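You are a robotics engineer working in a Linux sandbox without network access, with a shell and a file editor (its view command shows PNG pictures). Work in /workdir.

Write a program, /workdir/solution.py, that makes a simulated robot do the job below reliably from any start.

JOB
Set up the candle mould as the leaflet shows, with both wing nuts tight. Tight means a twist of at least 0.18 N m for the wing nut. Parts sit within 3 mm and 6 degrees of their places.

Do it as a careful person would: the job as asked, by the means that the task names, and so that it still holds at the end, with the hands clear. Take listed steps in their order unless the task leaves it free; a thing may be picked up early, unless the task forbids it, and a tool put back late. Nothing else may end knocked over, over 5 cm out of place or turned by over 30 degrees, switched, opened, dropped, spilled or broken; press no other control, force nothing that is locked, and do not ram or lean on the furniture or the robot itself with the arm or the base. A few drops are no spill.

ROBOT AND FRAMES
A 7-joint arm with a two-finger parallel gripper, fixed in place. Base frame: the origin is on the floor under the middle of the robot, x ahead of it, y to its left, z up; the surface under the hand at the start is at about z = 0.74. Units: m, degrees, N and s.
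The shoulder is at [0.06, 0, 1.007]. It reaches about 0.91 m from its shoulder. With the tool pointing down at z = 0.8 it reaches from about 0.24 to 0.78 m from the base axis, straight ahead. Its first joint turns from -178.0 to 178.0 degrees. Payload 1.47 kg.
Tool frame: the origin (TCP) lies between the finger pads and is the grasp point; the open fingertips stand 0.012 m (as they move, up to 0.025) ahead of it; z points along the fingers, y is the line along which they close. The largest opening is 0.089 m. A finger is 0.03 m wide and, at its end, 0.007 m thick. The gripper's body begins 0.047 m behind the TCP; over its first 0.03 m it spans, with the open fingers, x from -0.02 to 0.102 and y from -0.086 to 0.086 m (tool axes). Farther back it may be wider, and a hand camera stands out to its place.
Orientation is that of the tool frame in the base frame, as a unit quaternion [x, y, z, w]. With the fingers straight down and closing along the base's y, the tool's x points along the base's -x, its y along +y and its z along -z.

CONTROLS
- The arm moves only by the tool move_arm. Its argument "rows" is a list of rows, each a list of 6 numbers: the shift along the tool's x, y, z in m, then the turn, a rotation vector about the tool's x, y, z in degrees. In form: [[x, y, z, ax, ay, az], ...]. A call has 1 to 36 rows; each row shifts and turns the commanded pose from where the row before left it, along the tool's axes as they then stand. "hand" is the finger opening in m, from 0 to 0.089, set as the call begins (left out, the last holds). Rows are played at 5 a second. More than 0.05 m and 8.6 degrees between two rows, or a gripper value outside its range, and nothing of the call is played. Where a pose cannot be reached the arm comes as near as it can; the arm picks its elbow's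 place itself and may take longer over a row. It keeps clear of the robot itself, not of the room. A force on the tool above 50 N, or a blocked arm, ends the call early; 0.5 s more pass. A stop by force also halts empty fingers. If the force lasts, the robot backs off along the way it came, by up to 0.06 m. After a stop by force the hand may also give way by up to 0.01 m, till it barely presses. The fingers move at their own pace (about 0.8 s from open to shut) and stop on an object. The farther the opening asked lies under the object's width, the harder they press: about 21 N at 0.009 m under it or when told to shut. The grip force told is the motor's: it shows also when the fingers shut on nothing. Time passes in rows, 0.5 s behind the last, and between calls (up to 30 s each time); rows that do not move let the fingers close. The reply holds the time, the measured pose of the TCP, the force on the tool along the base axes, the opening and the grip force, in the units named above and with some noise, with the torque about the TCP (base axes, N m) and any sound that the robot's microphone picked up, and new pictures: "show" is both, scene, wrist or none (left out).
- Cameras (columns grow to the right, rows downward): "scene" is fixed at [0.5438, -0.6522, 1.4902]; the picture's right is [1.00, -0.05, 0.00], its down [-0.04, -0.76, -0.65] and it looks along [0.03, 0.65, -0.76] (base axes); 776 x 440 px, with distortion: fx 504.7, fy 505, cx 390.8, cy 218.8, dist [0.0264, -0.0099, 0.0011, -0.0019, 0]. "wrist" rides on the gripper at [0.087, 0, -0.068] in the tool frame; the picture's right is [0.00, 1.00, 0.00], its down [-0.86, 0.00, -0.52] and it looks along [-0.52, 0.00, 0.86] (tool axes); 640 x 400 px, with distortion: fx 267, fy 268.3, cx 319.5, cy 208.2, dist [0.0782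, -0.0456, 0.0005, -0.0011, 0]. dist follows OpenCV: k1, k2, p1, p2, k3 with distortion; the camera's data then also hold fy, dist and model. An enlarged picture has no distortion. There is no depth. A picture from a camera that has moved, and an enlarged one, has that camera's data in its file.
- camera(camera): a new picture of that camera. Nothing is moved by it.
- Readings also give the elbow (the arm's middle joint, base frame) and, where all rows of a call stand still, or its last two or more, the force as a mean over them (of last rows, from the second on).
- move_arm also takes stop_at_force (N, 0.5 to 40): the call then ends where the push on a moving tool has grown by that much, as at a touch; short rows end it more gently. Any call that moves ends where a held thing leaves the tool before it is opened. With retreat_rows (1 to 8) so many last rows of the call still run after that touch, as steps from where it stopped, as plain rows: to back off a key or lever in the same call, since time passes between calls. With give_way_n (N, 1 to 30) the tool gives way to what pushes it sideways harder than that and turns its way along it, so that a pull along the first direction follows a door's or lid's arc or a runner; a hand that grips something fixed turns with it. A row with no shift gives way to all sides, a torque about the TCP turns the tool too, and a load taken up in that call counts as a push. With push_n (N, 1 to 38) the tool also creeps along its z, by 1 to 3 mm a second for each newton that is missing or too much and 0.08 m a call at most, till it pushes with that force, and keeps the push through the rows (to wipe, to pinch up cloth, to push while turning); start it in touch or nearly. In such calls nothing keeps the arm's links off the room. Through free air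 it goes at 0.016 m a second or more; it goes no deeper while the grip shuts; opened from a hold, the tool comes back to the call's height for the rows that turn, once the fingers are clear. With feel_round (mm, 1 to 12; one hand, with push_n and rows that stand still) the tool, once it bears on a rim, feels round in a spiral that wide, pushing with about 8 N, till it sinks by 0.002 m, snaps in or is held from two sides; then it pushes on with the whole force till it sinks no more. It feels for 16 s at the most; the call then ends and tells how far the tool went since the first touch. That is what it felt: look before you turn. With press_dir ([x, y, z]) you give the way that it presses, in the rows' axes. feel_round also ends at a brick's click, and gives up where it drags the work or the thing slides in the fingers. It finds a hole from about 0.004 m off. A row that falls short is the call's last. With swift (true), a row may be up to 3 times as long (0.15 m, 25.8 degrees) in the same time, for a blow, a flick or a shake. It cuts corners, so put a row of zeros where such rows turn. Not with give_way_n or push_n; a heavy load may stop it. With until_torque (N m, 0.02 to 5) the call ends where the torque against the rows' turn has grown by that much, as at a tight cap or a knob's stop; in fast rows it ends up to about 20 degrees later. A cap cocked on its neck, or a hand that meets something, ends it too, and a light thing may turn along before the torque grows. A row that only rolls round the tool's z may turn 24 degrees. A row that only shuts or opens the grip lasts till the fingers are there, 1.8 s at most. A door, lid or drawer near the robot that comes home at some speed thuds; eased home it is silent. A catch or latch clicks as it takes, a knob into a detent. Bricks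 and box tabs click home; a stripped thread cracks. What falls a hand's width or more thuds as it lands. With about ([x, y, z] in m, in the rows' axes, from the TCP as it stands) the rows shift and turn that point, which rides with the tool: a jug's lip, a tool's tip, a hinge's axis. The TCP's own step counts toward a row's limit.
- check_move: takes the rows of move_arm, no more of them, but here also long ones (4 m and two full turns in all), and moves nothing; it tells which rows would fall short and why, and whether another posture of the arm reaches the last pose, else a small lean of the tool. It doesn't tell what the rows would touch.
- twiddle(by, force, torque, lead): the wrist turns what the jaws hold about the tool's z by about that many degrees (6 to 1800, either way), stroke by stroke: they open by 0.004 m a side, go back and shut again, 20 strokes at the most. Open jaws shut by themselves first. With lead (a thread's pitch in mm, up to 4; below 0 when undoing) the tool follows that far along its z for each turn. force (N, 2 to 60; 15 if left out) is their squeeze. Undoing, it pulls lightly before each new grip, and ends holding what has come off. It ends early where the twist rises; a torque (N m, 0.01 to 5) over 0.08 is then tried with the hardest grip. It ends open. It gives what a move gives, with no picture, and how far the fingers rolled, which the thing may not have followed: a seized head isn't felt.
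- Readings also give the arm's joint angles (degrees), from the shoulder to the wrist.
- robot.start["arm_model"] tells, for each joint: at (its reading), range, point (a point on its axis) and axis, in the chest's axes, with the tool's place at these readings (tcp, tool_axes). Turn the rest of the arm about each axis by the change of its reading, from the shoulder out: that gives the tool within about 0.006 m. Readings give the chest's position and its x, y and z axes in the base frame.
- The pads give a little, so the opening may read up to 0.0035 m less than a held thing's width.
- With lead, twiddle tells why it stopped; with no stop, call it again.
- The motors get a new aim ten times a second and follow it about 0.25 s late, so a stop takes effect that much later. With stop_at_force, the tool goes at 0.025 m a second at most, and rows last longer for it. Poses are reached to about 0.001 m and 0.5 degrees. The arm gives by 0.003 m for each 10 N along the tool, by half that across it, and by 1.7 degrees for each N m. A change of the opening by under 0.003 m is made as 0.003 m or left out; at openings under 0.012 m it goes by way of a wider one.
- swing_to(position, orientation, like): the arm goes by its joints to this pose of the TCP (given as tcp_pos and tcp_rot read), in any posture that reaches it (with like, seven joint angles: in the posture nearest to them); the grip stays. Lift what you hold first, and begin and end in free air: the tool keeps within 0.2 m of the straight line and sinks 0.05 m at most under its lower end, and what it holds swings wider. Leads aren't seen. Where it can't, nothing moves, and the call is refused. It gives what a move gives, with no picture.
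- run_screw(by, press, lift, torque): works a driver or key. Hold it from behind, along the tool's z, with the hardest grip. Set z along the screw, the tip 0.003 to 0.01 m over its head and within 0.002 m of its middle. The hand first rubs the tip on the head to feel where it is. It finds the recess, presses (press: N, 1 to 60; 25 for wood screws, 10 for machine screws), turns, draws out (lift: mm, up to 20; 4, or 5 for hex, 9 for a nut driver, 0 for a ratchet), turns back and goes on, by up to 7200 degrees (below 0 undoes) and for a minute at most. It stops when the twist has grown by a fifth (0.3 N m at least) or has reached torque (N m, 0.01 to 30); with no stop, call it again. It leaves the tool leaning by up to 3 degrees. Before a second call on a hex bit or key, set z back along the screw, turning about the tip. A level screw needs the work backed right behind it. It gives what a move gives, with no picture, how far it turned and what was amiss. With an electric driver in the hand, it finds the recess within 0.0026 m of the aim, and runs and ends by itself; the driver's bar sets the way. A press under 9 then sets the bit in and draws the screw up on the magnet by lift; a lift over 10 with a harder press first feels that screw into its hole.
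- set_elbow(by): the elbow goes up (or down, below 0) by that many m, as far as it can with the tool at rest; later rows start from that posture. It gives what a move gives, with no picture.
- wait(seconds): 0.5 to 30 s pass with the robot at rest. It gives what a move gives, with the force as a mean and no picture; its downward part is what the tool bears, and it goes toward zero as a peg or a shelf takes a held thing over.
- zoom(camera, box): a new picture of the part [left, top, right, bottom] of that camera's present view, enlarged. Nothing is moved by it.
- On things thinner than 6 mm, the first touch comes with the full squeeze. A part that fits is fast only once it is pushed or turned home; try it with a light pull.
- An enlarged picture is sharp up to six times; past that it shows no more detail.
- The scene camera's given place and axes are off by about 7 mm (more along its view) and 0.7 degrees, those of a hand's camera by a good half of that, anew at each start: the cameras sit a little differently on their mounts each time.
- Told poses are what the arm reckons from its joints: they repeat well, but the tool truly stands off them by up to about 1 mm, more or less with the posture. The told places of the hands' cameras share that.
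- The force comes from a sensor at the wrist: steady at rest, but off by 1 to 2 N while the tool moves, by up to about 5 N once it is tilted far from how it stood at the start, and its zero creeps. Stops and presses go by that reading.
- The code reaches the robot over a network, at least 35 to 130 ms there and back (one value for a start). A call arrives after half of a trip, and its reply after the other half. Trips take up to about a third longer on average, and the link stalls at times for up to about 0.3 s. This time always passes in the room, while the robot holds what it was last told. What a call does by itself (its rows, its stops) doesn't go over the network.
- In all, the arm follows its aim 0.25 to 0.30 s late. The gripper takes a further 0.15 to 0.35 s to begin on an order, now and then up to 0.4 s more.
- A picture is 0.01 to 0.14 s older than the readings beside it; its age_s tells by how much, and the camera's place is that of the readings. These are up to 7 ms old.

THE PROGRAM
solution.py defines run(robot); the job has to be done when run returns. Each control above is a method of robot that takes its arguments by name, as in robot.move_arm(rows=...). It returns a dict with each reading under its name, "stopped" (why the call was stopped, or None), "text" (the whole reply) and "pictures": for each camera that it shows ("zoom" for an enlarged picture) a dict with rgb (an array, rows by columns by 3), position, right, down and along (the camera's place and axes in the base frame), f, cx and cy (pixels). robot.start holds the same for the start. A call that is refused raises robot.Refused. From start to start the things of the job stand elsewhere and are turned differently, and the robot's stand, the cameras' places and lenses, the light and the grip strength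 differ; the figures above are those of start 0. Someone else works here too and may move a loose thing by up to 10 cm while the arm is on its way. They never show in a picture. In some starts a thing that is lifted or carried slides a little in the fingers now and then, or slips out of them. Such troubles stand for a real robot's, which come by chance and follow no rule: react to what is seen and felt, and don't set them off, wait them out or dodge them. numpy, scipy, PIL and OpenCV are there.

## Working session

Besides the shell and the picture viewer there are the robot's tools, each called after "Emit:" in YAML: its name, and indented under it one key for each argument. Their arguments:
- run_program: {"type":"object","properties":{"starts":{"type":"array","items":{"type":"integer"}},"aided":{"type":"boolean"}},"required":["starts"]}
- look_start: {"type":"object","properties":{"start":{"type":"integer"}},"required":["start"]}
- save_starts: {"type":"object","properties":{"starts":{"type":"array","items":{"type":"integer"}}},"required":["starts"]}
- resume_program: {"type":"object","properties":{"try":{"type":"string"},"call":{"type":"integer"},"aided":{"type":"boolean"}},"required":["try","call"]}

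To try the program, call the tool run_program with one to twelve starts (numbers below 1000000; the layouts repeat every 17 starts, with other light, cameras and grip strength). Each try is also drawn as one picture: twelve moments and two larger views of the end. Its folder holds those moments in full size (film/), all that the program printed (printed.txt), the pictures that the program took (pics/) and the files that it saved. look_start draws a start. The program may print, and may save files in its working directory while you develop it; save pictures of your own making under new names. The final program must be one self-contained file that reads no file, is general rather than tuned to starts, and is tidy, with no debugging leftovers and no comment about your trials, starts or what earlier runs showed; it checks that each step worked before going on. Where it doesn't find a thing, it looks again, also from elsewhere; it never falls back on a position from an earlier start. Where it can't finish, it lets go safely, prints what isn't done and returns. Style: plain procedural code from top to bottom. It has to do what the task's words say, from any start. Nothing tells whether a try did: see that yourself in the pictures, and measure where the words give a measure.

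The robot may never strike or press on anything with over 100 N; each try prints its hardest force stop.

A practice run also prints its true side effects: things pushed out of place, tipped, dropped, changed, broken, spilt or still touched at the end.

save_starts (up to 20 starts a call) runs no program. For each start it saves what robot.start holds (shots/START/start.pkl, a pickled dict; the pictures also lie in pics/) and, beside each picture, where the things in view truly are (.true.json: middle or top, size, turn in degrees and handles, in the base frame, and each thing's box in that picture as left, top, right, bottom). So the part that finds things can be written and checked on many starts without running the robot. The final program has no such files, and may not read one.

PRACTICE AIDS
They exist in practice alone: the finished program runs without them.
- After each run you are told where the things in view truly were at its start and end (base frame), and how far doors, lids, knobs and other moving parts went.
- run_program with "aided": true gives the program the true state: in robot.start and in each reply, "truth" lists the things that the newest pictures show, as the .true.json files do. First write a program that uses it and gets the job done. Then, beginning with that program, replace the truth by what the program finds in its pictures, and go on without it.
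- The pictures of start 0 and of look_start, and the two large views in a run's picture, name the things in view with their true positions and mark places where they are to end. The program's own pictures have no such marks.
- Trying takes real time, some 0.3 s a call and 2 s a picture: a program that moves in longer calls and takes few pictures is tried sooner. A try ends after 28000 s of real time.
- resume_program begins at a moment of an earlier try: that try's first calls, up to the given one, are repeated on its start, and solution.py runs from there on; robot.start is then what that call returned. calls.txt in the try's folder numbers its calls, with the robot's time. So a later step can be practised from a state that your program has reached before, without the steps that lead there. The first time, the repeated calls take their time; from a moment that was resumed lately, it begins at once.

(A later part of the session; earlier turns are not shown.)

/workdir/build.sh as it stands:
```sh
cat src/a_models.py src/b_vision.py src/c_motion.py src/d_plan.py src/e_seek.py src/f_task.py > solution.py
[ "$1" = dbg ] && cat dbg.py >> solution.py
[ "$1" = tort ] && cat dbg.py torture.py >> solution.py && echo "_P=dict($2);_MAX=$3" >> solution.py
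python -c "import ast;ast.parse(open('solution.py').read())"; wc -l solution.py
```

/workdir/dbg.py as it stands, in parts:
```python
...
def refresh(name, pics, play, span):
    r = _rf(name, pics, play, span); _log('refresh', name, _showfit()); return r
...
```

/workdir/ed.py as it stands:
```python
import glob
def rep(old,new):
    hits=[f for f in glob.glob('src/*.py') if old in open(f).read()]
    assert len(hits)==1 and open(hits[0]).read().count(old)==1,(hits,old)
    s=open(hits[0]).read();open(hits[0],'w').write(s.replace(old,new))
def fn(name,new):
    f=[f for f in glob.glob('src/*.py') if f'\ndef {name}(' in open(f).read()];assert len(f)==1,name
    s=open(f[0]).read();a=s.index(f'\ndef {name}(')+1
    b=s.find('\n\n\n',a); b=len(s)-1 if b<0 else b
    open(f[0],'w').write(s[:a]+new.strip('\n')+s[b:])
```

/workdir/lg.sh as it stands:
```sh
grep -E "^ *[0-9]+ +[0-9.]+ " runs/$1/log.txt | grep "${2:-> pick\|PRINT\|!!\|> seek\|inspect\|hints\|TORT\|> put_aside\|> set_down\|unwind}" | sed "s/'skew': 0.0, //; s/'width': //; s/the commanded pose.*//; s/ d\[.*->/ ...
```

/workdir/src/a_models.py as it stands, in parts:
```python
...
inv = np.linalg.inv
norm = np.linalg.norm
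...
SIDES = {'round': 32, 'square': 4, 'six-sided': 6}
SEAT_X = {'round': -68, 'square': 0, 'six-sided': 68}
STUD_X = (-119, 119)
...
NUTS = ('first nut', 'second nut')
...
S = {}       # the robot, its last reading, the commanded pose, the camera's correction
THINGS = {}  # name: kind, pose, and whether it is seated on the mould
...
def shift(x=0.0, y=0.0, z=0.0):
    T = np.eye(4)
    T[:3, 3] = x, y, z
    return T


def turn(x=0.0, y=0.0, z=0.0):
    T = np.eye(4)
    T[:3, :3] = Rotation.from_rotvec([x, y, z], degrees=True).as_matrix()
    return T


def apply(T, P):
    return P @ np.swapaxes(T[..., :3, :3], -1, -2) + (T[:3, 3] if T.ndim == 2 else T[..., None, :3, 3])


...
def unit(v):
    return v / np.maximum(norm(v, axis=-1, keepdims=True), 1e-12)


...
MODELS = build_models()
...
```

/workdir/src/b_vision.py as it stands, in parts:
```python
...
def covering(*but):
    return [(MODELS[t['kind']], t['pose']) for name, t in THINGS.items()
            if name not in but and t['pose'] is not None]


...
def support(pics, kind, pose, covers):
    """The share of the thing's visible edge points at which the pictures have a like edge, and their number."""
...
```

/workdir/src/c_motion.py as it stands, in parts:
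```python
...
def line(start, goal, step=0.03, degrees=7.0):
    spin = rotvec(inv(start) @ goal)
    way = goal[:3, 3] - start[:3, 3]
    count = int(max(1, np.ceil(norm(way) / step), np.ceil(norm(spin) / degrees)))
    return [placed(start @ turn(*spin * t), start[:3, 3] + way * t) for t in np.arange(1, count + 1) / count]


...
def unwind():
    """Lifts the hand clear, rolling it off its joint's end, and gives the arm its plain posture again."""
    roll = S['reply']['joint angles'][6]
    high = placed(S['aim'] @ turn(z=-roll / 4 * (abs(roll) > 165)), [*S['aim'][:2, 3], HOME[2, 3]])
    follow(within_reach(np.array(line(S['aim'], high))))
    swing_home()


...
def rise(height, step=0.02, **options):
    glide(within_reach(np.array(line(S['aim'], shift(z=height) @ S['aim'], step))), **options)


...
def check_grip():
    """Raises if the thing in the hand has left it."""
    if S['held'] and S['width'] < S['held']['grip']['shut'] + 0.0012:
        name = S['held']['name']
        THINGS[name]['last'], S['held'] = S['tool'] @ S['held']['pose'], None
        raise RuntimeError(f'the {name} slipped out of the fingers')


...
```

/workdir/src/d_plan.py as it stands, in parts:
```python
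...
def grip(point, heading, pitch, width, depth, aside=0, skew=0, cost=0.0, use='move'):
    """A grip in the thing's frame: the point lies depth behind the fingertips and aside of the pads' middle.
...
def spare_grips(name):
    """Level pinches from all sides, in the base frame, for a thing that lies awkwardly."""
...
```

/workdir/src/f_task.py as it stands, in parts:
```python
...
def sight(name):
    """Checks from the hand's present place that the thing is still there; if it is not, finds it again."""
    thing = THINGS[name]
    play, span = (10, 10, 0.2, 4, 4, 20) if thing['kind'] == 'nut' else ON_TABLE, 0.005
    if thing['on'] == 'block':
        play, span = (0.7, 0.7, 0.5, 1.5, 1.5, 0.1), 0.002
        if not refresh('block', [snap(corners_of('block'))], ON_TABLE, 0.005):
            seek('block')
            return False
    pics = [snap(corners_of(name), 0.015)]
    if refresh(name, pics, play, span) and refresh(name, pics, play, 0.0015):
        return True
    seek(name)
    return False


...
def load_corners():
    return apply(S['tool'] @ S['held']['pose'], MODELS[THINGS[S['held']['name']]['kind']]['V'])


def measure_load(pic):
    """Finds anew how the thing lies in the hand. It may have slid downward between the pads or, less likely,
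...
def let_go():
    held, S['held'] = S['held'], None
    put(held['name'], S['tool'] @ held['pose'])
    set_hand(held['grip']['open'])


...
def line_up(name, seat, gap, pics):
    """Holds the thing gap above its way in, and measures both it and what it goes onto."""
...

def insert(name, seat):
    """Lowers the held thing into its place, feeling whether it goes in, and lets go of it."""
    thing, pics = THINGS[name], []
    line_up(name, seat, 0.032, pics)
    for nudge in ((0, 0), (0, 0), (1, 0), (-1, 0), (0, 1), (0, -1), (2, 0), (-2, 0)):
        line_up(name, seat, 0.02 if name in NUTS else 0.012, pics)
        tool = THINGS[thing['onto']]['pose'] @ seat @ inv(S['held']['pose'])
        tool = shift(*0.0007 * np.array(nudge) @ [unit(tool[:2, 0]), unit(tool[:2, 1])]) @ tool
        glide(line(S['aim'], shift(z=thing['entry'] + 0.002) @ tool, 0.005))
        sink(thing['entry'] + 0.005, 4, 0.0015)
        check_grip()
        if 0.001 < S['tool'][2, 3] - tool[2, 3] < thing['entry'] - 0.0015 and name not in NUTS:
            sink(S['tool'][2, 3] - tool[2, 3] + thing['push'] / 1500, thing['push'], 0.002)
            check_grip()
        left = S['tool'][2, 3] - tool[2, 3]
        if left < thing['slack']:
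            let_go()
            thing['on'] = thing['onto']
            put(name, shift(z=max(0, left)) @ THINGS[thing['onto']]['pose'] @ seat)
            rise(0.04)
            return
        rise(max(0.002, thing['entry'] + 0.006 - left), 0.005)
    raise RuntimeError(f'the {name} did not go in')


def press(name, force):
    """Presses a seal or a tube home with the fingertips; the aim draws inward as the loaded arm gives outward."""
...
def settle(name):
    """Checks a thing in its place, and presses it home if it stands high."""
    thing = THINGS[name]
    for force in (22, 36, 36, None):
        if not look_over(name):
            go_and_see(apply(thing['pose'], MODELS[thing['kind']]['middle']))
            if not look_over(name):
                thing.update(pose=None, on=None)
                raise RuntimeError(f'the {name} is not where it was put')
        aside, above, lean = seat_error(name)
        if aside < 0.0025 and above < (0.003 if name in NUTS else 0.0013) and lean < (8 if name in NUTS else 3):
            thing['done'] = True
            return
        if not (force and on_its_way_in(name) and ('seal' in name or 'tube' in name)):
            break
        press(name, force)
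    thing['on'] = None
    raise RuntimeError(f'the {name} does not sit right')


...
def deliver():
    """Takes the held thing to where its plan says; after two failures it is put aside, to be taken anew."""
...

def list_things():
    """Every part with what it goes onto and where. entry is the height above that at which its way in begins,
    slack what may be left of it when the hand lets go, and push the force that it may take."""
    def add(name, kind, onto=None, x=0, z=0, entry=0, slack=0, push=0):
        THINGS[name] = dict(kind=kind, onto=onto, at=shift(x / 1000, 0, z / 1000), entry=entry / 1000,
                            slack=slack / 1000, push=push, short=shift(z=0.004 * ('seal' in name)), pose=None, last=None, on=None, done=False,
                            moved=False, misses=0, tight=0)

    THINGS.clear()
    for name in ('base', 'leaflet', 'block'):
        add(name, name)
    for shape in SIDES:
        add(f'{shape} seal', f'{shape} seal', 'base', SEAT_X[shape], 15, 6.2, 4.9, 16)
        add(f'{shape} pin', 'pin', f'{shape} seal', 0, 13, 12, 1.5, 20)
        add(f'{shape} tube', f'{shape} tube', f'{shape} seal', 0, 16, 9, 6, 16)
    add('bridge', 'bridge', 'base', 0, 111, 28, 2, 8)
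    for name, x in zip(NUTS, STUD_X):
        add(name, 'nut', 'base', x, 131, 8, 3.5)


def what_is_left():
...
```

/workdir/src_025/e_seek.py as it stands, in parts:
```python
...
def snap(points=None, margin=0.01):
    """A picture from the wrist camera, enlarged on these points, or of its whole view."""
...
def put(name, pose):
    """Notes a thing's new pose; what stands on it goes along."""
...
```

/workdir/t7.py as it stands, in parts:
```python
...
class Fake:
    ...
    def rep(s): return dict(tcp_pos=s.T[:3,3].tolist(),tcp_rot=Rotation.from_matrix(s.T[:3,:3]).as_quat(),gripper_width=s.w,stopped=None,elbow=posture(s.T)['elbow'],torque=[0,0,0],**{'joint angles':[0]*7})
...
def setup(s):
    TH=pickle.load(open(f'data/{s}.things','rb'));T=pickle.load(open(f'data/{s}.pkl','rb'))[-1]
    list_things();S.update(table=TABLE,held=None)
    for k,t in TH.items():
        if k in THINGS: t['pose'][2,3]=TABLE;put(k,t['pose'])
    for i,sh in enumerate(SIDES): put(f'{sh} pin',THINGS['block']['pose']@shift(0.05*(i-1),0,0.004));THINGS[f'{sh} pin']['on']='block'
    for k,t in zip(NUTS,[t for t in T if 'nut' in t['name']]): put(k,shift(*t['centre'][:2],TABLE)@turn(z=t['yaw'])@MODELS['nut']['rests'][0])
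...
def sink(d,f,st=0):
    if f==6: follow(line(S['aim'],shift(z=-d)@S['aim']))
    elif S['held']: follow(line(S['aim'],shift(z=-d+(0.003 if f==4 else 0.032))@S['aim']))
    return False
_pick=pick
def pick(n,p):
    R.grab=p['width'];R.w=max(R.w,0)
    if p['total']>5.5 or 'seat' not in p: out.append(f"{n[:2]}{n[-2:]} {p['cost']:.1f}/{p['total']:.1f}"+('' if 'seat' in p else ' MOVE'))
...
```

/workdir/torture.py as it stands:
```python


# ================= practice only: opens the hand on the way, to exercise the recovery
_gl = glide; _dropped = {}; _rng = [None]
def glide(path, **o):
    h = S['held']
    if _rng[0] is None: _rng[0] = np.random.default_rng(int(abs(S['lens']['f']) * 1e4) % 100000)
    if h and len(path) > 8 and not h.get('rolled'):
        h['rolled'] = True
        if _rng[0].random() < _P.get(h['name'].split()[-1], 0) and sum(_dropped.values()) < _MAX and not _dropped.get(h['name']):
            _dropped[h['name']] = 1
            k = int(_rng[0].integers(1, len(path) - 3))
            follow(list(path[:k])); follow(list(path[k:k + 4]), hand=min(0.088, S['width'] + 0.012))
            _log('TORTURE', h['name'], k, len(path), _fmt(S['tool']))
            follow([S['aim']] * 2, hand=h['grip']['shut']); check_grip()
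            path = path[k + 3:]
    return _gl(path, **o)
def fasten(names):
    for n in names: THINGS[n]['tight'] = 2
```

View /tmp/m.png

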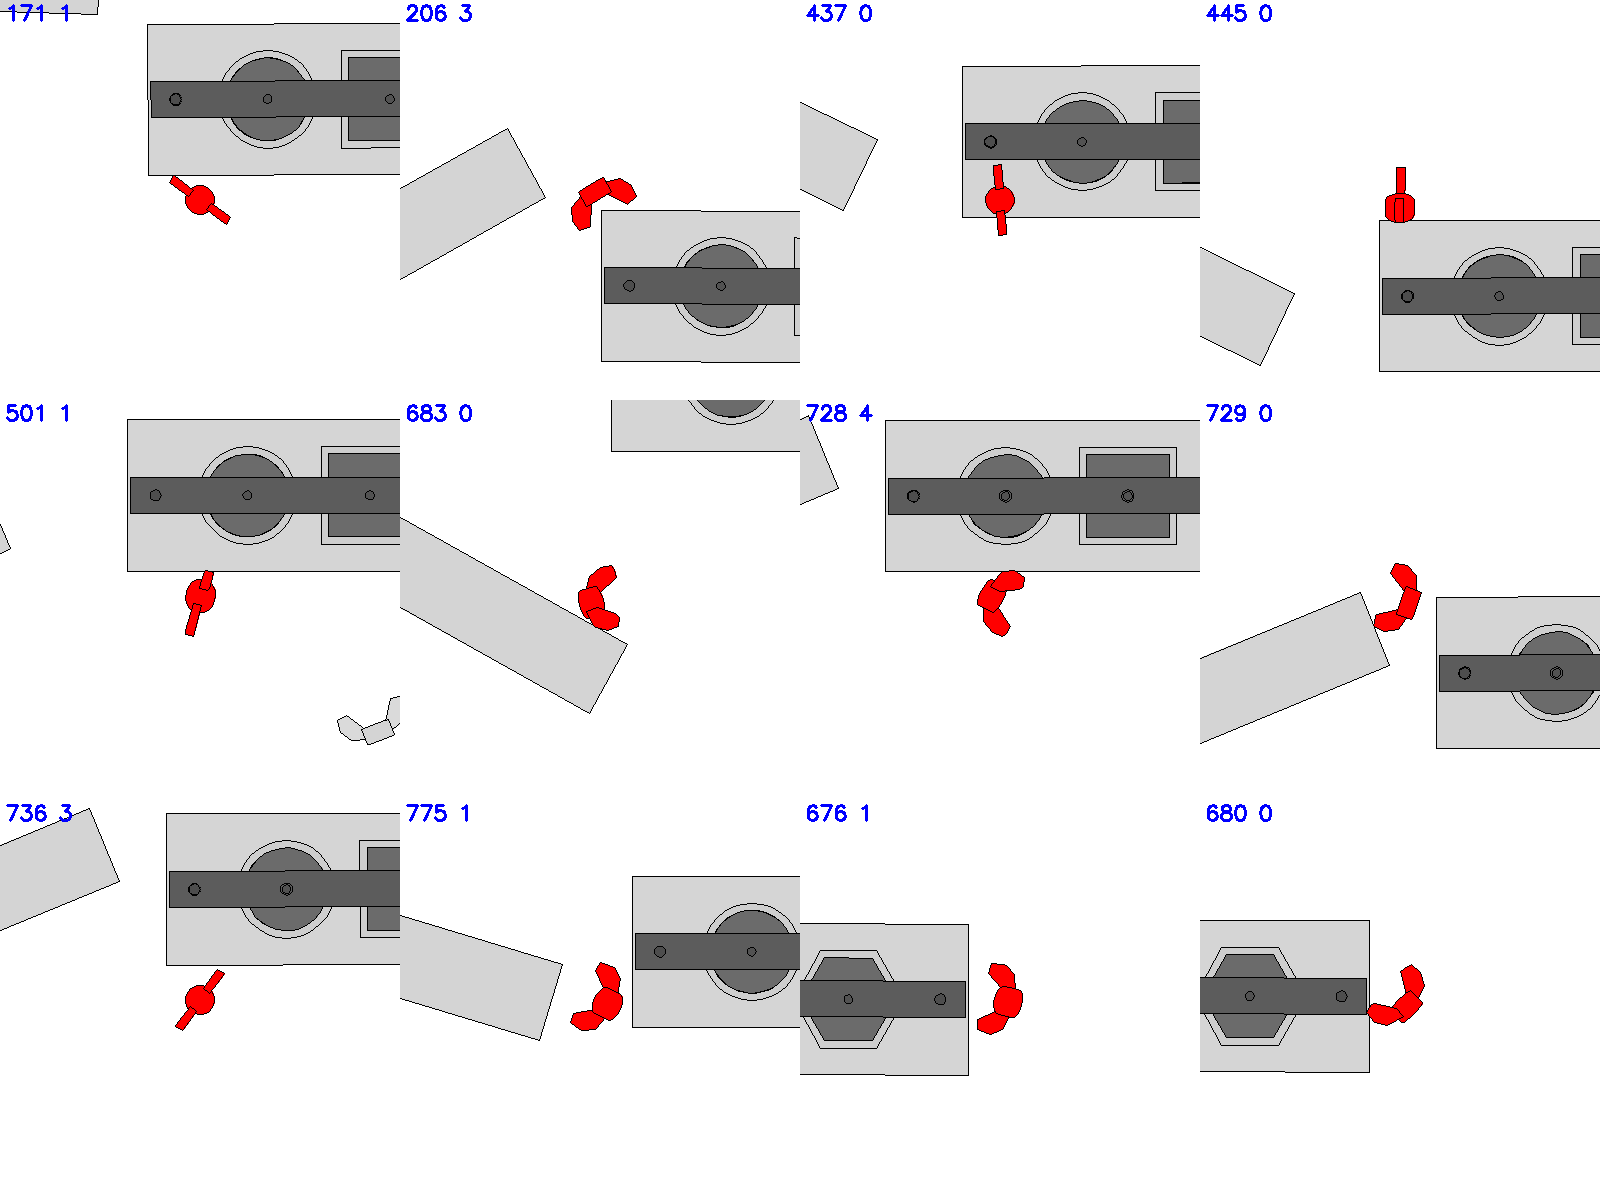

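```bash
cd /workdir && python - <<'E'
from ed import *
fn('spare_grips','''def spare_grips(name):
    """Level pinches on any part of a thing that lies awkwardly, in the base frame.
    A pinch is good if the pads meet the thing opposite each other, well inside their edges and near its middle."""
    m, grips = MODELS[THINGS[name]['kind']], []
    P = 1000 * apply(THINGS[name]['pose'], m['fine'][::1 + len(m['fine']) // 3000])
    middle, step = P.mean(0), 180 * m['radius']
    x, y = np.linalg.svd(P[:, :2] - middle[:2], full_matrices=False)[2][0]
    for heading, pitch in product(np.degrees(np.arctan2(y, x)) + np.arange(0, 360, 15), range(-50, 51, 10)):
        axes = turn(z=heading) @ turn(y=pitch)
        Q = apply(inv(axes), P - middle)
        for along in np.arange(Q[:, 0].min() - 8, Q[:, 0].max() + 8, step):
            strip = Q[abs(Q[:, 0] - along) < 15]
            for tip in strip[:, 2].max() - np.array([6, 9, 12, 16, 22]):
                part = strip[strip[:, 2] > tip]
                low, high = part[:, 1].min(), part[:, 1].max()
                touch = np.array([part[part[:, 1] < low + 1].mean(0), part[part[:, 1] > high - 1].mean(0)])
                askew = np.ptp(touch, axis=0) @ [1, 0, 2]
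                hold = min(15 - abs(touch[:, 0] - along).max(), touch[:, 2].min() - tip)
                if 3 < high - low < 78 and askew < 26 and hold > 2:
                    grips.append(grip(middle + apply(axes, np.array([along, (low + high) / 2, tip])), heading, pitch,
                                      3 * np.ceil((high - low) / 3), 0, use='spare',
                                      cost=askew / 5 + abs(touch[:, 0].mean()) / 20 + 12 / hold))
    return grips''')
E
export OMP_NUM_THREADS=1 OPENBLAS_NUM_THREADS=1; L="171 206 437 445 501 683 728 729 736 775 676 680 117 120 74 360 238 528"
python cover.py 0 x $L > /tmp/a.txt 2>&1 & python cover.py 1 x $L > /tmp/b.txt 2>&1; wait; cat /tmp/a.txt /tmp/b.txt | sed 's/np.float64//g' | cut -c1-200
```

```text
171 L3 first nut c[549.  56. 750.] base[-106.  -56.   10.] tilt0 low-0 spare ((7.7), (0.006), 30)
437 L9 first nut c[573. 114. 765.] base[-114.  -32.   25.] tilt0 low15 spare ((7.3), (0.009), 10)
501 L10 first nut c[546. 144. 752.] base[-94. -58.  12.] tilt25 low-0 spare ((4.9), (0.006), 10)
728 L15 first nut c[547. 121. 751.] base[-71. -58.  11.] tilt74 low-0 spare ((10.0), (0.018), 10)
736 L15 first nut c[544. 166. 750.] base[-116.  -61.   10.] tilt0 low-0 spare ((4.0), (0.006), 10)
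676 L14 second nut c[ 604. -203.  747.] base[152.  -0.   7.] tilt118 low-0 none None
117 L2 first nut c[685. 133. 747.] base[-82.  80.   7.] tilt118 low-0 spare ((3.8), (0.015), 0)
74 L1 second nut c[ 637. -479.  747.] base[479.  32.   7.] tilt118 low-0 spare ((5.0), (0.015), 10)
238 L5 round seal c[717.  19. 752.] base[-67. 112.  12.] tilt180 low-0 spare ((0.9), (0.048), 0)
[(('nut', 'none'), 1), (('nut', 'spare'), 7), (('seal', 'spare'), 1)] 14
206 L4 first nut c[653. 184. 748.] base[-135.   48.    8.] tilt90 low-0 spare ((15.8), (0.033), 20)
445 L9 first nut c[659. 123. 756.] base[-123.   54.   16.] tilt56 low-0 spare ((4.0), (0.006), 10)
683 L14 first nut c[480.  90. 752.] base[-141. -125.   11.] tilt72 low-0 spare ((7.5), (0.015), 0)
729 L15 first nut c[646. 205. 748.] base[-155.   41.    8.] tilt90 low-0 spare ((10.8), (0.012), 0)
775 L16 first nut c[578. 201. 747.] base[-152.  -27.    7.] tilt118 low-0 spare ((13.9), (0.018), 50)
680 L14 second nut c[ 602. -202.  749.] base[151.  -2.   9.] tilt81 low-0 spare ((18.3), (0.033), 30)
120 L2 first nut c[605. 222. 748.] base[-171.    0.    8.] tilt90 low-0 spare ((4.6), (0.015), 10)
360 L7 second nut c[ 611. -292.  867.] base[ 93.   6. 127.] tilt150 low109 spare ((7.7), (0.006), 0)
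528 L11 square seal c[701. -36. 752.] base[37. 96. 12.] tilt180 low-0 spare ((3.9), (0.048), 10)
[(('nut', 'spare'), 8), (('seal', 'spare'), 1)] 13
```

```bash
cd /workdir && python - <<'E'
from ed import *
rep('''    if refresh(name, pics, play, span) and refresh(name, pics, play, 0.0015):
        return True
''','''    out_of_view = support(pics, thing['kind'], thing['pose'], covering(name))[1] < 30
    if out_of_view or refresh(name, pics, play, span) and refresh(name, pics, play, 0.0015):
        return True
''')
fn('insert','''def insert(name, seat):
    """Lowers the held thing into its place, and lets go of it once it is both felt and seen to be in."""
    thing, pics = THINGS[name], []
    line_up(name, seat, 0.032, pics)
    for nudge in ((0, 0), (0, 0), (1, 0), (-1, 0), (0, 1), (0, -1), (2, 0), (-2, 0)):
        line_up(name, seat, 0.02 if name in NUTS else 0.012, pics)
        goal = THINGS[thing['onto']]['pose'] @ seat
        tool = goal @ inv(S['held']['pose'])
        tool = shift(*0.0007 * np.array(nudge) @ [unit(tool[:2, 0]), unit(tool[:2, 1])]) @ tool
        glide(line(S['aim'], shift(z=thing['entry'] + 0.002) @ tool, 0.005))
        sink(thing['entry'] + 0.005, 4, 0.0015)
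        check_grip()
        if 0.001 < S['tool'][2, 3] - tool[2, 3] < thing['entry'] - 0.0015 and thing['push']:
            sink(S['tool'][2, 3] - tool[2, 3] + thing['push'] / 1500, thing['push'], 0.002)
            check_grip()
        left = S['tool'][2, 3] - tool[2, 3]
        if left < thing['slack']:
            measure_load(snap(load_corners()))
            if norm((S['tool'] @ S['held']['pose'] - goal)[:3, 3]) < thing['slack'] + 0.004:
                let_go()
                thing['on'] = thing['onto']
                put(name, shift(z=max(0, left)) @ goal)
                rise(0.04)
                return
        rise(max(0.002, thing['entry'] + 0.006 - left), 0.005)
    raise RuntimeError(f'the {name} did not go in')''')
rep("above < (0.003 if name in NUTS else 0.0013) and lean","above < thing['tolerance'] and lean")
fn('list_things','''def list_things():
    """Every part with what it goes onto and where. Heights above that place: entry, where its way in begins;
    short, where the fingers can take it no further; slack, where they may let go; tolerance, where it may end.
    push is the force that it may take."""
    def add(name, kind, onto=None, x=0, z=0, entry=0, short=0, slack=0, tolerance=0, push=0):
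        THINGS[name] = dict(kind=kind, onto=onto, at=shift(x / 1000, 0, z / 1000), entry=entry / 1000,
                            short=shift(z=short / 1000), slack=slack / 1000, tolerance=tolerance / 1000, push=push,
                            pose=None, last=None, on=None, done=False, moved=False, misses=0, tight=0)

    THINGS.clear()
    for name in ('base', 'leaflet', 'block'):
        add(name, name)
    for shape in SIDES:
        seal = f'{shape} seal'
        add(seal, seal, 'base', SEAT_X[shape], 15, entry=6.2, short=4, slack=5.1, tolerance=1.3)
        add(f'{shape} pin', 'pin', seal, 0, 13, entry=12, slack=2, tolerance=2.5, push=20)
        add(f'{shape} tube', f'{shape} tube', seal, 0, 16, entry=9, slack=6, tolerance=1.3, push=16)
    add('bridge', 'bridge', 'base', 0, 111, entry=28, slack=2, tolerance=1.5, push=8)
    for name, x in zip(NUTS, STUD_X):
        add(name, 'nut', 'base', x, 131, entry=8, slack=3.5, tolerance=3)''')
rep('''    if S['held']:
        deliver()
    elif any(''','''    if S['held']:
        deliver()
    elif max(abs(S['reply']['joint angles'][i]) for i in (0, 2)) > 115:
        unwind()
    elif any(''')
s=open('torture.py').read()
s=s.replace("and not _dropped.get(h['name']):\n            _dropped[h['name']] = 1","and _dropped.get(h['name'], 0) < 1 + (h['name'] in NUTS) and h['grip']['use'] != 'spare':\n            _dropped[h['name']] = _dropped.get(h['name'], 0) + 1")
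s=s.replace("integers(1, len(path) - 3)","integers(len(path) // 2, len(path) - 3)")
open('torture.py','w').write(s)
E
export OMP_NUM_THREADS=1 OPENBLAS_NUM_THREADS=1; python t7.py 102 110 | cut -c1-200; rm -rf src_027; cp -r src src_027; sh build.sh tort "seal=.25,pin=.0,tube=.0,bridge=.5,nut=.7" 5
```

```text
0 18 923 strained: set() robe 1.8/3.2 MOVE | brge 2.0/2.1 MOVE
8 15 886 strained: {'first nut'} brge 1.5/1.7 MOVE | seut 4.0/6.0 MOVE
1663 solution.py
```

Emit:
run_program:
  starts: [138,139,140,141,142,143,144,145]
  aided: true

```text
start 138: the program ran to its end; ended at 1089 s after 436 calls; force stops 0; side effects: none; picture: runs/027_start138/film.png
truly, at the start (base frame, m): round seal middle [0.66, -0.233, 0.752], turned -150.0 degrees; round mould tube middle [0.825, 0.422, 0.78], turned 16.0 degrees; wick pin middle [0.539, 0.357, 0.797], turned 68.0 degrees; square seal middle [0.456, -0.044, 0.752], turned 117.0 degrees; square mould tube middle [0.626, 0.332, 0.78], turned -46.0 degrees; wick pin middle [0.52, 0.311, 0.797], turned 68.0 degrees; six-sided seal middle [0.749, -0.189, 0.752], turned 31.0 degrees; six-sided mould tube middle [0.686, 0.5, 0.78], turned -7.0 degrees; wick pin middle [0.501, 0.264, 0.797], turned 68.0 degrees; wick bridge middle [0.725, -0.002, 0.747], turned 102.0 degrees; wing nut middle [0.593, -0.313, 0.748], turned 15.0 degrees; wing nut middle [0.556, -0.122, 0.748], turned -150.0 degrees
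truly, at the end (base frame, m): round seal middle [0.605, 0.118, 0.767], turned 103.0 degrees; round mould tube middle [0.605, 0.118, 0.811], turned -18.0 degrees; wick pin middle [0.605, -0.019, 0.821], turned -30.0 degrees; square seal middle [0.605, 0.05, 0.767], turned 0.0 degrees; square mould tube middle [0.605, 0.051, 0.811], turned 0.0 degrees; wick pin middle [0.605, 0.051, 0.821], turned 30.0 degrees; six-sided seal middle [0.605, -0.018, 0.767], turned 30.0 degrees; six-sided mould tube middle [0.605, -0.019, 0.811], turned -150.0 degrees; wick pin middle [0.606, 0.118, 0.821], turned 99.0 degrees; wick bridge middle [0.605, 0.051, 0.858], turned -90.0 degrees; wing nut middle [0.605, 0.169, 0.881], turned 0.0 degrees; wing nut middle [0.605, -0.069, 0.881], turned -150.0 degrees; mould base middle [0.605, 0.05, 0.81], turned -90.0 degrees; pin block middle [0.52, 0.311, 0.748], turned -112.0 degrees
trying again: the first nut slipped out of the fingers
trying again: the second nut slipped out of the fingers
trying again: the second nut slipped out of the fingers
trying again: the arm was stopped on its way: out of reach, approached as far as the arm can
the mould is set up and both nuts are tight
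calls 436 pics 134 cpu 422 time 1089.3 [] [2, 2]

start 139: the program ran to its end; ended at 2160 s after 991 calls; force stops 0; side effects: none; picture: runs/027_start139/film.png
truly, at the start (base frame, m): round seal middle [0.733, -0.488, 0.752], turned 70.0 degrees; round mould tube middle [0.759, 0.243, 0.78], turned 103.0 degrees; wick pin middle [0.678, 0.237, 0.797], turned 88.0 degrees; square seal middle [0.717, -0.268, 0.752], turned 108.0 degrees; square mould tube middle [0.626, 0.312, 0.78], turned -147.0 degrees; wick pin middle [0.677, 0.187, 0.797], turned 88.0 degrees; six-sided seal middle [0.586, -0.301, 0.752], turned -52.0 degrees; six-sided mould tube middle [0.382, 0.113, 0.78], turned 99.0 degrees; wick pin middle [0.675, 0.137, 0.797], turned 88.0 degrees; wick bridge middle [0.529, 0.017, 0.747], turned -89.0 degrees; wing nut middle [0.776, -0.065, 0.748], turned -71.0 degrees; wing nut middle [0.521, -0.388, 0.748], turned 79.0 degrees; pin block middle [0.677, 0.187, 0.748], turned -92.0 degrees; mould base middle [0.605, -0.05, 0.81], turned -90.0 degrees
truly, at the end (base frame, m): round seal middle [0.605, 0.018, 0.767], turned 61.0 degrees; round mould tube middle [0.606, 0.018, 0.811], turned 167.0 degrees; wick pin middle [0.605, -0.118, 0.821], turned -31.0 degrees; square seal middle [0.605, -0.05, 0.767], turned 90.0 degrees; square mould tube middle [0.605, -0.05, 0.811], turned 90.0 degrees; wick pin middle [0.605, -0.05, 0.821], turned 75.0 degrees; six-sided seal middle [0.605, -0.118, 0.767], turned 90.0 degrees; six-sided mould tube middle [0.605, -0.118, 0.811], turned -90.0 degrees; wick pin middle [0.605, 0.018, 0.821], turned 95.0 degrees; wick bridge middle [0.466, 0.221, 0.75], turned 37.0 degrees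; wing nut middle [0.776, -0.065, 0.748], turned -71.0 degrees; wing nut middle [0.521, -0.388, 0.748], turned 79.0 degrees; mould base middle [0.605, -0.05, 0.81], turned -90.0 degrees; pin block middle [0.677, 0.187, 0.748], turned -92.0 degrees
trying again: the bridge slipped out of the fingers
trying again: the arm was stopped on its way: out of reach, approached as far as the arm can
trying again: the arm was stopped on its way: out of reach, approached as far as the arm can
trying again: the arm was stopped on its way: out of reach, approached as far as the arm can
trying again: the arm was stopped on its way: out of reach, approached as far as the arm can
trying again: the arm was stopped on its way: out of reach, approached as far as the arm can
not in place: bridge, first nut, second nut - not tight: first nut, second nut
calls 991 pics 269 cpu 214 time 2159.6 ['bridge', 'first nut', 'second nut'] [0, 0]

start 140: the program ran to its end; ended at 981 s after 398 calls; force stops 0; side effects: none; picture: runs/027_start140/film.png
truly, at the start (base frame, m): round seal middle [0.439, -0.236, 0.752], turned -113.0 degrees; round mould tube middle [0.532, 0.248, 0.78], turned 70.0 degrees; wick pin middle [0.611, 0.335, 0.797], turned 119.0 degrees; square seal middle [0.532, -0.359, 0.752], turned -99.0 degrees; square mould tube middle [0.405, 0.252, 0.78], turned 11.0 degrees; wick pin middle [0.636, 0.292, 0.797], turned 119.0 degrees; six-sided seal middle [0.754, -0.416, 0.752], turned 28.0 degrees; six-sided mould tube middle [0.748, 0.174, 0.78], turned -177.0 degrees; wick pin middle [0.661, 0.248, 0.797], turned 119.0 degrees; wick bridge middle [0.746, -0.17, 0.747], turned -100.0 degrees; wing nut middle [0.751, 0.071, 0.748], turned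 -175.0 degrees; wing nut middle [0.669, -0.229, 0.748], turned -115.0 degrees
truly, at the end (base frame, m): round seal middle [0.606, 0.118, 0.767], turned -3.0 degrees; round mould tube middle [0.606, 0.118, 0.811], turned 123.0 degrees; wick pin middle [0.606, -0.018, 0.821], turned 150.0 degrees; square seal middle [0.605, 0.05, 0.767], turned -90.0 degrees; square mould tube middle [0.605, 0.05, 0.811], turned 90.0 degrees; wick pin middle [0.606, 0.05, 0.821], turned 149.0 degrees; six-sided seal middle [0.605, -0.018, 0.767], turned 90.0 degrees; six-sided mould tube middle [0.606, -0.018, 0.811], turned 90.0 degrees; wick pin middle [0.606, 0.118, 0.821], turned -144.0 degrees; wick bridge middle [0.605, 0.05, 0.858], turned 90.0 degrees; wing nut middle [0.605, 0.169, 0.881], turned -165.0 degrees; wing nut middle [0.605, -0.069, 0.881], turned -90.0 degrees; mould base middle [0.605, 0.05, 0.81], turned -90.0 degrees; pin block middle [0.636, 0.292, 0.748], turned -61.0 degrees
trying again: the first nut slipped out of the fingers
trying again: the first nut slipped out of the fingers
trying again: the second nut slipped out of the fingers
trying again: the second nut slipped out of the fingers
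the mould is set up and both nuts are tight
calls 398 pics 122 cpu 376 time 980.8 [] [2, 2]

start 141: the program ran to its end; ended at 902 s after 363 calls; force stops 0; side effects: none; picture: runs/027_start141/film.png
truly, at the start (base frame, m): round seal middle [0.692, -0.303, 0.752], turned 72.0 degrees; round mould tube middle [0.755, 0.113, 0.78], turned 118.0 degrees; wick pin middle [0.454, 0.257, 0.797], turned 114.0 degrees; square seal middle [0.592, -0.465, 0.752], turned -159.0 degrees; square mould tube middle [0.736, 0.263, 0.78], turned -39.0 degrees; wick pin middle [0.474, 0.211, 0.797], turned 114.0 degrees; six-sided seal middle [0.499, -0.134, 0.752], turned 174.0 degrees; six-sided mould tube middle [0.709, -0.138, 0.78], turned 70.0 degrees; wick pin middle [0.494, 0.165, 0.797], turned 114.0 degrees; wick bridge middle [0.807, -0.174, 0.747], turned -87.0 degrees; wing nut middle [0.492, -0.276, 0.748], turned 138.0 degrees; wing nut middle [0.621, -0.248, 0.748], turned -152.0 degrees; pin block middle [0.474, 0.211, 0.748], turned -66.0 degrees; mould base middle [0.605, -0.05, 0.81], turned -90.0 degrees
truly, at the end (base frame, m): round seal middle [0.605, 0.018, 0.767], turned 53.0 degrees; round mould tube middle [0.605, 0.018, 0.811], turned -152.0 degrees; wick pin middle [0.606, -0.118, 0.821], turned -45.0 degrees; square seal middle [0.605, -0.05, 0.767], turned -90.0 degrees; square mould tube middle [0.605, -0.05, 0.811], turned -180.0 degrees; wick pin middle [0.606, -0.049, 0.821], turned 30.0 degrees; six-sided seal middle [0.605, -0.118, 0.767], turned 30.0 degrees; six-sided mould tube middle [0.605, -0.118, 0.811], turned -30.0 degrees; wick pin middle [0.605, 0.018, 0.821], turned 154.0 degrees;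 wick bridge middle [0.606, -0.05, 0.858], turned -90.0 degrees; wing nut middle [0.597, 0.058, 0.765], turned 5.0 degrees; wing nut middle [0.621, -0.248, 0.748], turned -152.0 degrees; mould base middle [0.605, -0.05, 0.81], turned -90.0 degrees; pin block middle [0.474, 0.211, 0.748], turned -66.0 degrees
trying again: the first nut slipped out of the fingers
giving up: the first nut was not found
not in place: first nut, second nut - not tight: first nut, second nut
calls 363 pics 124 cpu 334 time 901.9 ['first nut', 'second nut'] [0, 0]

start 142: the program ran to its end; ended at 1229 s after 523 calls; force stops 0; side effects: none; picture: runs/027_start142/film.png
truly, at the start (base frame, m): round seal middle [0.553, -0.018, 0.752], turned -138.0 degrees; round mould tube middle [0.664, 0.526, 0.78], turned -20.0 degrees; wick pin middle [0.473, 0.473, 0.797], turned 127.0 degrees; square seal middle [0.727, 0.063, 0.752], turned 97.0 degrees; square mould tube middle [0.437, 0.561, 0.78], turned -54.0 degrees; wick pin middle [0.503, 0.432, 0.797], turned 127.0 degrees; six-sided seal middle [0.863, -0.015, 0.752], turned 176.0 degrees; six-sided mould tube middle [0.69, 0.305, 0.78], turned -83.0 degrees; wick pin middle [0.533, 0.392, 0.797], turned 127.0 degrees; wick bridge middle [0.485, 0.194, 0.747], turned 106.0 degrees; wing nut middle [0.753, -0.107, 0.748], turned -136.0 degrees; wing nut middle [0.487, -0.186, 0.748], turned -175.0 degrees
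truly, at the end (base frame, m): round seal middle [0.606, 0.269, 0.767], turned -67.0 degrees; round mould tube middle [0.606, 0.269, 0.811], turned 32.0 degrees; wick pin middle [0.605, 0.133, 0.821], turned 90.0 degrees; square seal middle [0.605, 0.201, 0.767], turned -180.0 degrees; square mould tube middle [0.605, 0.201, 0.811], turned 0.0 degrees; wick pin middle [0.606, 0.201, 0.821], turned 45.0 degrees; six-sided seal middle [0.605, 0.133, 0.767], turned -30.0 degrees; six-sided mould tube middle [0.605, 0.133, 0.811], turned -30.0 degrees; wick pin middle [0.606, 0.269, 0.821], turned 156.0 degrees; wick bridge middle [0.605, 0.2, 0.858], turned 90.0 degrees; wing nut middle [0.519, 0.19, 0.75], turned -47.0 degrees; wing nut middle [0.605, 0.319, 0.881], turned 30.0 degrees; mould base middle [0.605, 0.2, 0.81], turned -90.0 degrees
trying again: the second nut slipped out of the fingers
trying again: row 1 steps farther than a row can; nothing moved
trying again: the first nut slipped out of the fingers
trying again: the second nut slipped out of the fingers
trying again: the second nut slipped out of the fingers
giving up: the base was not found
not in place: second nut - not tight: first nut, second nut
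calls 523 pics 191 cpu 346 time 1229.2 ['second nut'] [0, 0]

start 143: the program ran to its end; ended at 850 s after 402 calls; force stops 0; side effects: none; picture: runs/027_start143/film.png
truly, at the start (base frame, m): round seal middle [0.758, -0.444, 0.752], turned -170.0 degrees; round mould tube middle [0.9, 0.179, 0.78], turned 52.0 degrees; wick pin middle [0.575, 0.083, 0.797], turned 79.0 degrees; square seal middle [0.711, -0.293, 0.752], turned -1.0 degrees; square mould tube middle [0.669, 0.145, 0.78], turned 100.0 degrees; wick pin middle [0.566, 0.034, 0.797], turned 79.0 degrees; six-sided seal middle [0.41, -0.445, 0.752], turned 10.0 degrees; six-sided mould tube middle [0.591, 0.255, 0.78], turned 127.0 degrees; wick pin middle [0.557, -0.016, 0.797], turned 79.0 degrees; wick bridge middle [0.759, 0.065, 0.747], turned 99.0 degrees; wing nut middle [0.722, -0.163, 0.748], turned -8.0 degrees; wing nut middle [0.497, -0.156, 0.748], turned -23.0 degrees; mould base middle [0.605, -0.2, 0.81], turned -90.0 degrees
truly, at the end (base frame, m): round seal middle [0.605, -0.132, 0.767], turned -30.0 degrees; round mould tube middle [0.606, -0.132, 0.811], turned 6.0 degrees; wick pin middle [0.605, -0.268, 0.821], turned -30.0 degrees; square seal middle [0.605, -0.2, 0.767], turned -90.0 degrees; square mould tube middle [0.606, -0.2, 0.811], turned 180.0 degrees; wick pin middle [0.606, -0.2, 0.821], turned 14.0 degrees; six-sided seal middle [0.606, -0.268, 0.767], turned 150.0 degrees; six-sided mould tube middle [0.605, -0.268, 0.811], turned 30.0 degrees; wick pin middle [0.606, -0.132, 0.821], turned 4.0 degrees; wick bridge middle [0.606, -0.199, 0.858], turned -90.0 degrees; wing nut middle [0.605, -0.081, 0.881], turned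 2.0 degrees; wing nut middle [0.605, -0.319, 0.881], turned 30.0 degrees; pin block middle [0.566, 0.033, 0.748], turned -101.0 degrees; mould base middle [0.605, -0.2, 0.81], turned -90.0 degrees
trying again: the six-sided tube slipped out of the fingers
trying again: the bridge slipped out of the fingers
trying again: the second nut could not be lined up
trying again: the second nut could not be lined up
trying again: the second nut slipped out of the fingers
trying again: the second nut slipped out of the fingers
the mould is set up and both nuts are tight
calls 402 pics 119 cpu 232 time 849.8 [] [2, 2]

start 144: the program ran to its end; ended at 832 s after 360 calls; force stops 0; side effects: none; picture: runs/027_start144/film.png
truly, at the start (base frame, m): round seal middle [0.688, -0.065, 0.752], turned -103.0 degrees; round mould tube middle [0.443, 0.6, 0.78], turned 23.0 degrees; wick pin middle [0.494, 0.508, 0.797], turned 117.0 degrees; square seal middle [0.775, -0.002, 0.752], turned 87.0 degrees; square mould tube middle [0.664, 0.499, 0.78], turned -123.0 degrees; wick pin middle [0.516, 0.464, 0.797], turned 117.0 degrees; six-sided seal middle [0.589, -0.189, 0.752], turned 170.0 degrees; six-sided mould tube middle [0.404, 0.251, 0.78], turned 124.0 degrees; wick pin middle [0.539, 0.419, 0.797], turned 117.0 degrees; wick bridge middle [0.761, 0.248, 0.747], turned 123.0 degrees; wing nut middle [0.497, 0.092, 0.748], turned -58.0 degrees; wing nut middle [0.561, 0.006, 0.748], turned -115.0 degrees; mould base middle [0.605, 0.2, 0.81], turned -90.0 degrees
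truly, at the end (base frame, m): round seal middle [0.605, 0.269, 0.767], turned 5.0 degrees; round mould tube middle [0.606, 0.269, 0.811], turned 44.0 degrees; wick pin middle [0.606, 0.133, 0.821], turned 120.0 degrees; square seal middle [0.605, 0.201, 0.767], turned 180.0 degrees; square mould tube middle [0.605, 0.201, 0.811], turned -90.0 degrees; wick pin middle [0.605, 0.201, 0.821], turned 45.0 degrees; six-sided seal middle [0.605, 0.132, 0.767], turned -90.0 degrees; six-sided mould tube middle [0.606, 0.133, 0.811], turned 150.0 degrees; wick pin middle [0.606, 0.269, 0.821], turned 140.0 degrees; wick bridge middle [0.605, 0.2, 0.858], turned -90.0 degrees; wing nut middle [0.605, 0.319, 0.881], turned -166.0 degrees; wing nut middle [0.605, 0.081, 0.881], turned -30.0 degrees; mould base middle [0.605, 0.2, 0.81], turned -90.0 degrees
trying again: the first nut slipped out of the fingers
trying again: the first nut slipped out of the fingers
trying again: the second nut slipped out of the fingers
the mould is set up and both nuts are tight
calls 360 pics 114 cpu 295 time 831.6 [] [2, 2]

start 145: the program ran to its end; ended at 947 s after 389 calls; force stops 0; side effects: none; picture: runs/027_start145/film.png
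truly, at the start (base frame, m): round seal middle [0.606, -0.362, 0.752], turned -160.0 degrees; round mould tube middle [0.86, 0.285, 0.78], turned -125.0 degrees; wick pin middle [0.64, 0.304, 0.797], turned 65.0 degrees; square seal middle [0.48, -0.039, 0.752], turned 75.0 degrees; square mould tube middle [0.632, 0.437, 0.78], turned 44.0 degrees; wick pin middle [0.618, 0.259, 0.797], turned 65.0 degrees; six-sided seal middle [0.731, -0.142, 0.752], turned -126.0 degrees; six-sided mould tube middle [0.417, 0.115, 0.78], turned 143.0 degrees; wick pin middle [0.597, 0.213, 0.797], turned 65.0 degrees; wick bridge middle [0.715, 0.177, 0.747], turned 84.0 degrees; wing nut middle [0.497, -0.197, 0.748], turned -102.0 degrees; wing nut middle [0.569, -0.18, 0.748], turned 101.0 degrees; mould base middle [0.605, 0.0, 0.81], turned -90.0 degrees
truly, at the end (base frame, m): round seal middle [0.605, 0.068, 0.767], turned -56.0 degrees; round mould tube middle [0.605, 0.068, 0.811], turned -44.0 degrees; wick pin middle [0.605, -0.068, 0.821], turned -31.0 degrees; square seal middle [0.605, 0.0, 0.767], turned 90.0 degrees; square mould tube middle [0.605, 0.0, 0.811], turned -90.0 degrees; wick pin middle [0.605, 0.0, 0.821], turned 30.0 degrees; six-sided seal middle [0.605, -0.067, 0.767], turned 90.0 degrees; six-sided mould tube middle [0.605, -0.067, 0.811], turned -30.0 degrees; wick pin middle [0.605, 0.068, 0.821], turned 111.0 degrees; wick bridge middle [0.605, 0.0, 0.858], turned -90.0 degrees; wing nut middle [0.605, -0.119, 0.881], turned -15.0 degrees; wing nut middle [0.605, 0.119, 0.881], turned 150.0 degrees; mould base middle [0.605, 0.0, 0.81], turned -90.0 degrees; pin block middle [0.618, 0.259, 0.748], turned -115.0 degrees
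trying again: the second nut slipped out of the fingers
trying again: the second nut slipped out of the fingers
trying again: the first nut slipped out of the fingers
trying again: the first nut slipped out of the fingers
the mould is set up and both nuts are tight
calls 389 pics 116 cpu 381 time 946.9 [] [2, 2]
```

```bash
cd /workdir; sh lg.sh 027_start139 "" 200 | awk '$1>195' | head -40; echo; grep -n "!!" runs/027_start139/log.txt | head -3 | cut -c1-400
```

```text
 201  374.9  > pick six-sided tube {0.046, 'cost': 0.533, 'total': 0.664}final>seat
 217  408.5  > pick bridge {0.02, 'cost': 6.584, 'total': 6.93}move
 225  424.7  > set_down T[458.4 230.  738.9] tilt0.0 yaw28.3
 231  437.3  > pick bridge {0.02, 'cost': 0.0, 'total': 4.742}final>seat
 240  451.6    !! None ['heard: thud']
 240  453.0    TORTURE bridge 18 22 T[605.4 -50.6 937.7] tilt179.8 yaw-90.0
 241  454.6  PRINT trying again: the bridge slipped out of the fingers
 241  454.6    > seek bridge
 247  470.5      < hints [pic73 pic74 pic75] bridge arr = [[525.1 -47.5 748.9] [522.6 -22.9 745.9] [ 548.2 -178.1  738.9] [514.2  87.9 738.9]] 
 251  480.7      < inspect bridge [525.1 -47.5 748.9] = True pic77 share 0.79 -> T[531.8 -46.5 747.6] tilt89.6 yaw-82.7 TRUE [525. -47. 750.]
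 251  480.7  > pick bridge {0.015, 'cost': 8.94, 'total': 11.193}spare
 257  492.1  > set_down T[461.1 226.4 761.8] tilt139.6 yaw-142.7
 261  502.9    > seek bridge
 268  518.7      < hints [pic79 pic80 pic81] bridge arr = [[465.8 219.3 749. ] [576.4 297.5 738.9] [358.4 139.5 738.9] [486.4 181.5 738.9]] 
 274  530.9      < inspect bridge [465.8 219.3 749. ] = True pic83 share 0.86 -> T[469.7 214.  748.5] tilt88.8 yaw-144.0 TRUE [466. 220. 750.]
 274  530.9  > pick bridge {0.015, 'cost': 3.589, 'total': 5.841}spare
 281  544.5  > set_down T[461.1 226.3 762.1] tilt138.8 yaw-144.0
 285  553.4    > seek bridge
 293  570.5      < hints [pic85 pic86 pic87] bridge arr = [[465.5 221.  749. ] [358.9 140.2 738.9] [574.9 298.2 738.9] [564.9  90.2 738.9]] 
 297  580.6      < inspect bridge [465.5 221.  749. ] = True pic89 share 0.85 -> T[461.  226.6 749.6] tilt89.4 yaw-143.9 TRUE [465. 222. 750.]
 297  580.6  > pick bridge {0.015, 'cost': 3.391, 'total': 5.611}spare
 304  595.0  > set_down T[455.7 233.6 747. ] tilt39.4 yaw-143.9
 309  604.9  > unwind
 311  611.1    > seek bridge
 317  626.0      < hints [pic91 pic92 pic93] bridge arr = [[463.4 221.  748.9] [488.7 239.2 745.9] [571.2 299.6 738.9] [357.2 139.6 738.9]] 
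 321  636.2      < inspect bridge [463.4 221.  748.9] = True pic95 share 0.87 -> T[467.  215.4 748.3] tilt88.5 yaw-144.1 TRUE [463. 222. 750.]
 321  636.2  > pick bridge {0.015, 'cost': 3.633, 'total': 5.882}spare
 327  649.2  > set_down T[461.1 226.3 762.1] tilt138.5 yaw-144.1
 331  658.1    > seek bridge
 339  675.0      < hints [pic97 pic98 pic99] bridge arr = [[463.9 224.  749. ] [490.2 242.2 745.9] [358.3 142.1 738.9] [574.3 300.1 738.9]] 
 344  686.4      < inspect bridge [463.9 224.  749. ] = True pic101 share 0.87 -> T[459.4 229.4 749.3] tilt89.2 yaw-144.0 TRUE [464. 225. 750.]
 344  686.4  > pick bridge {0.015, 'cost': 3.377, 'total': 5.595}spare
 351  700.9  > set_down T[455.8 233.6 747. ] tilt39.2 yaw-144.0
 356  710.6  > unwind
 358  716.8    > seek bridge
 364  731.8      < hints [pic103 pic104 pic105] bridge arr = [[463.8 221.8 748.9] [482.5 217.9 748.9] [358.9 139.7 738.9] [572.9 299.7 738.9]] 
 368  742.3      < inspect bridge [463.8 221.8 748.9] = True pic107 share 0.86 -> T[467.5 216.2 748.7] tilt88.6 yaw-143.8 TRUE [464. 222. 750.]
 368  742.3  > pick bridge {0.015, 'cost': 3.627, 'total': 5.882}spare
 374  755.6  > set_down T[461.1 226.3 762.1] tilt138.6 yaw-143.8
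 378  764.7    > seek bridge

261: 240  451.6    !! None ['heard: thud']
466: 445  912.9    !! None ['out of reach, approached as far as the arm can: row 1']
497: 478  986.1      !! None ['out of reach, approached as far as the arm can: row 31 (row 31: joint 1 at its end (1 is at the shoulder); short by 0.005 m and 2.0 degrees)']
```

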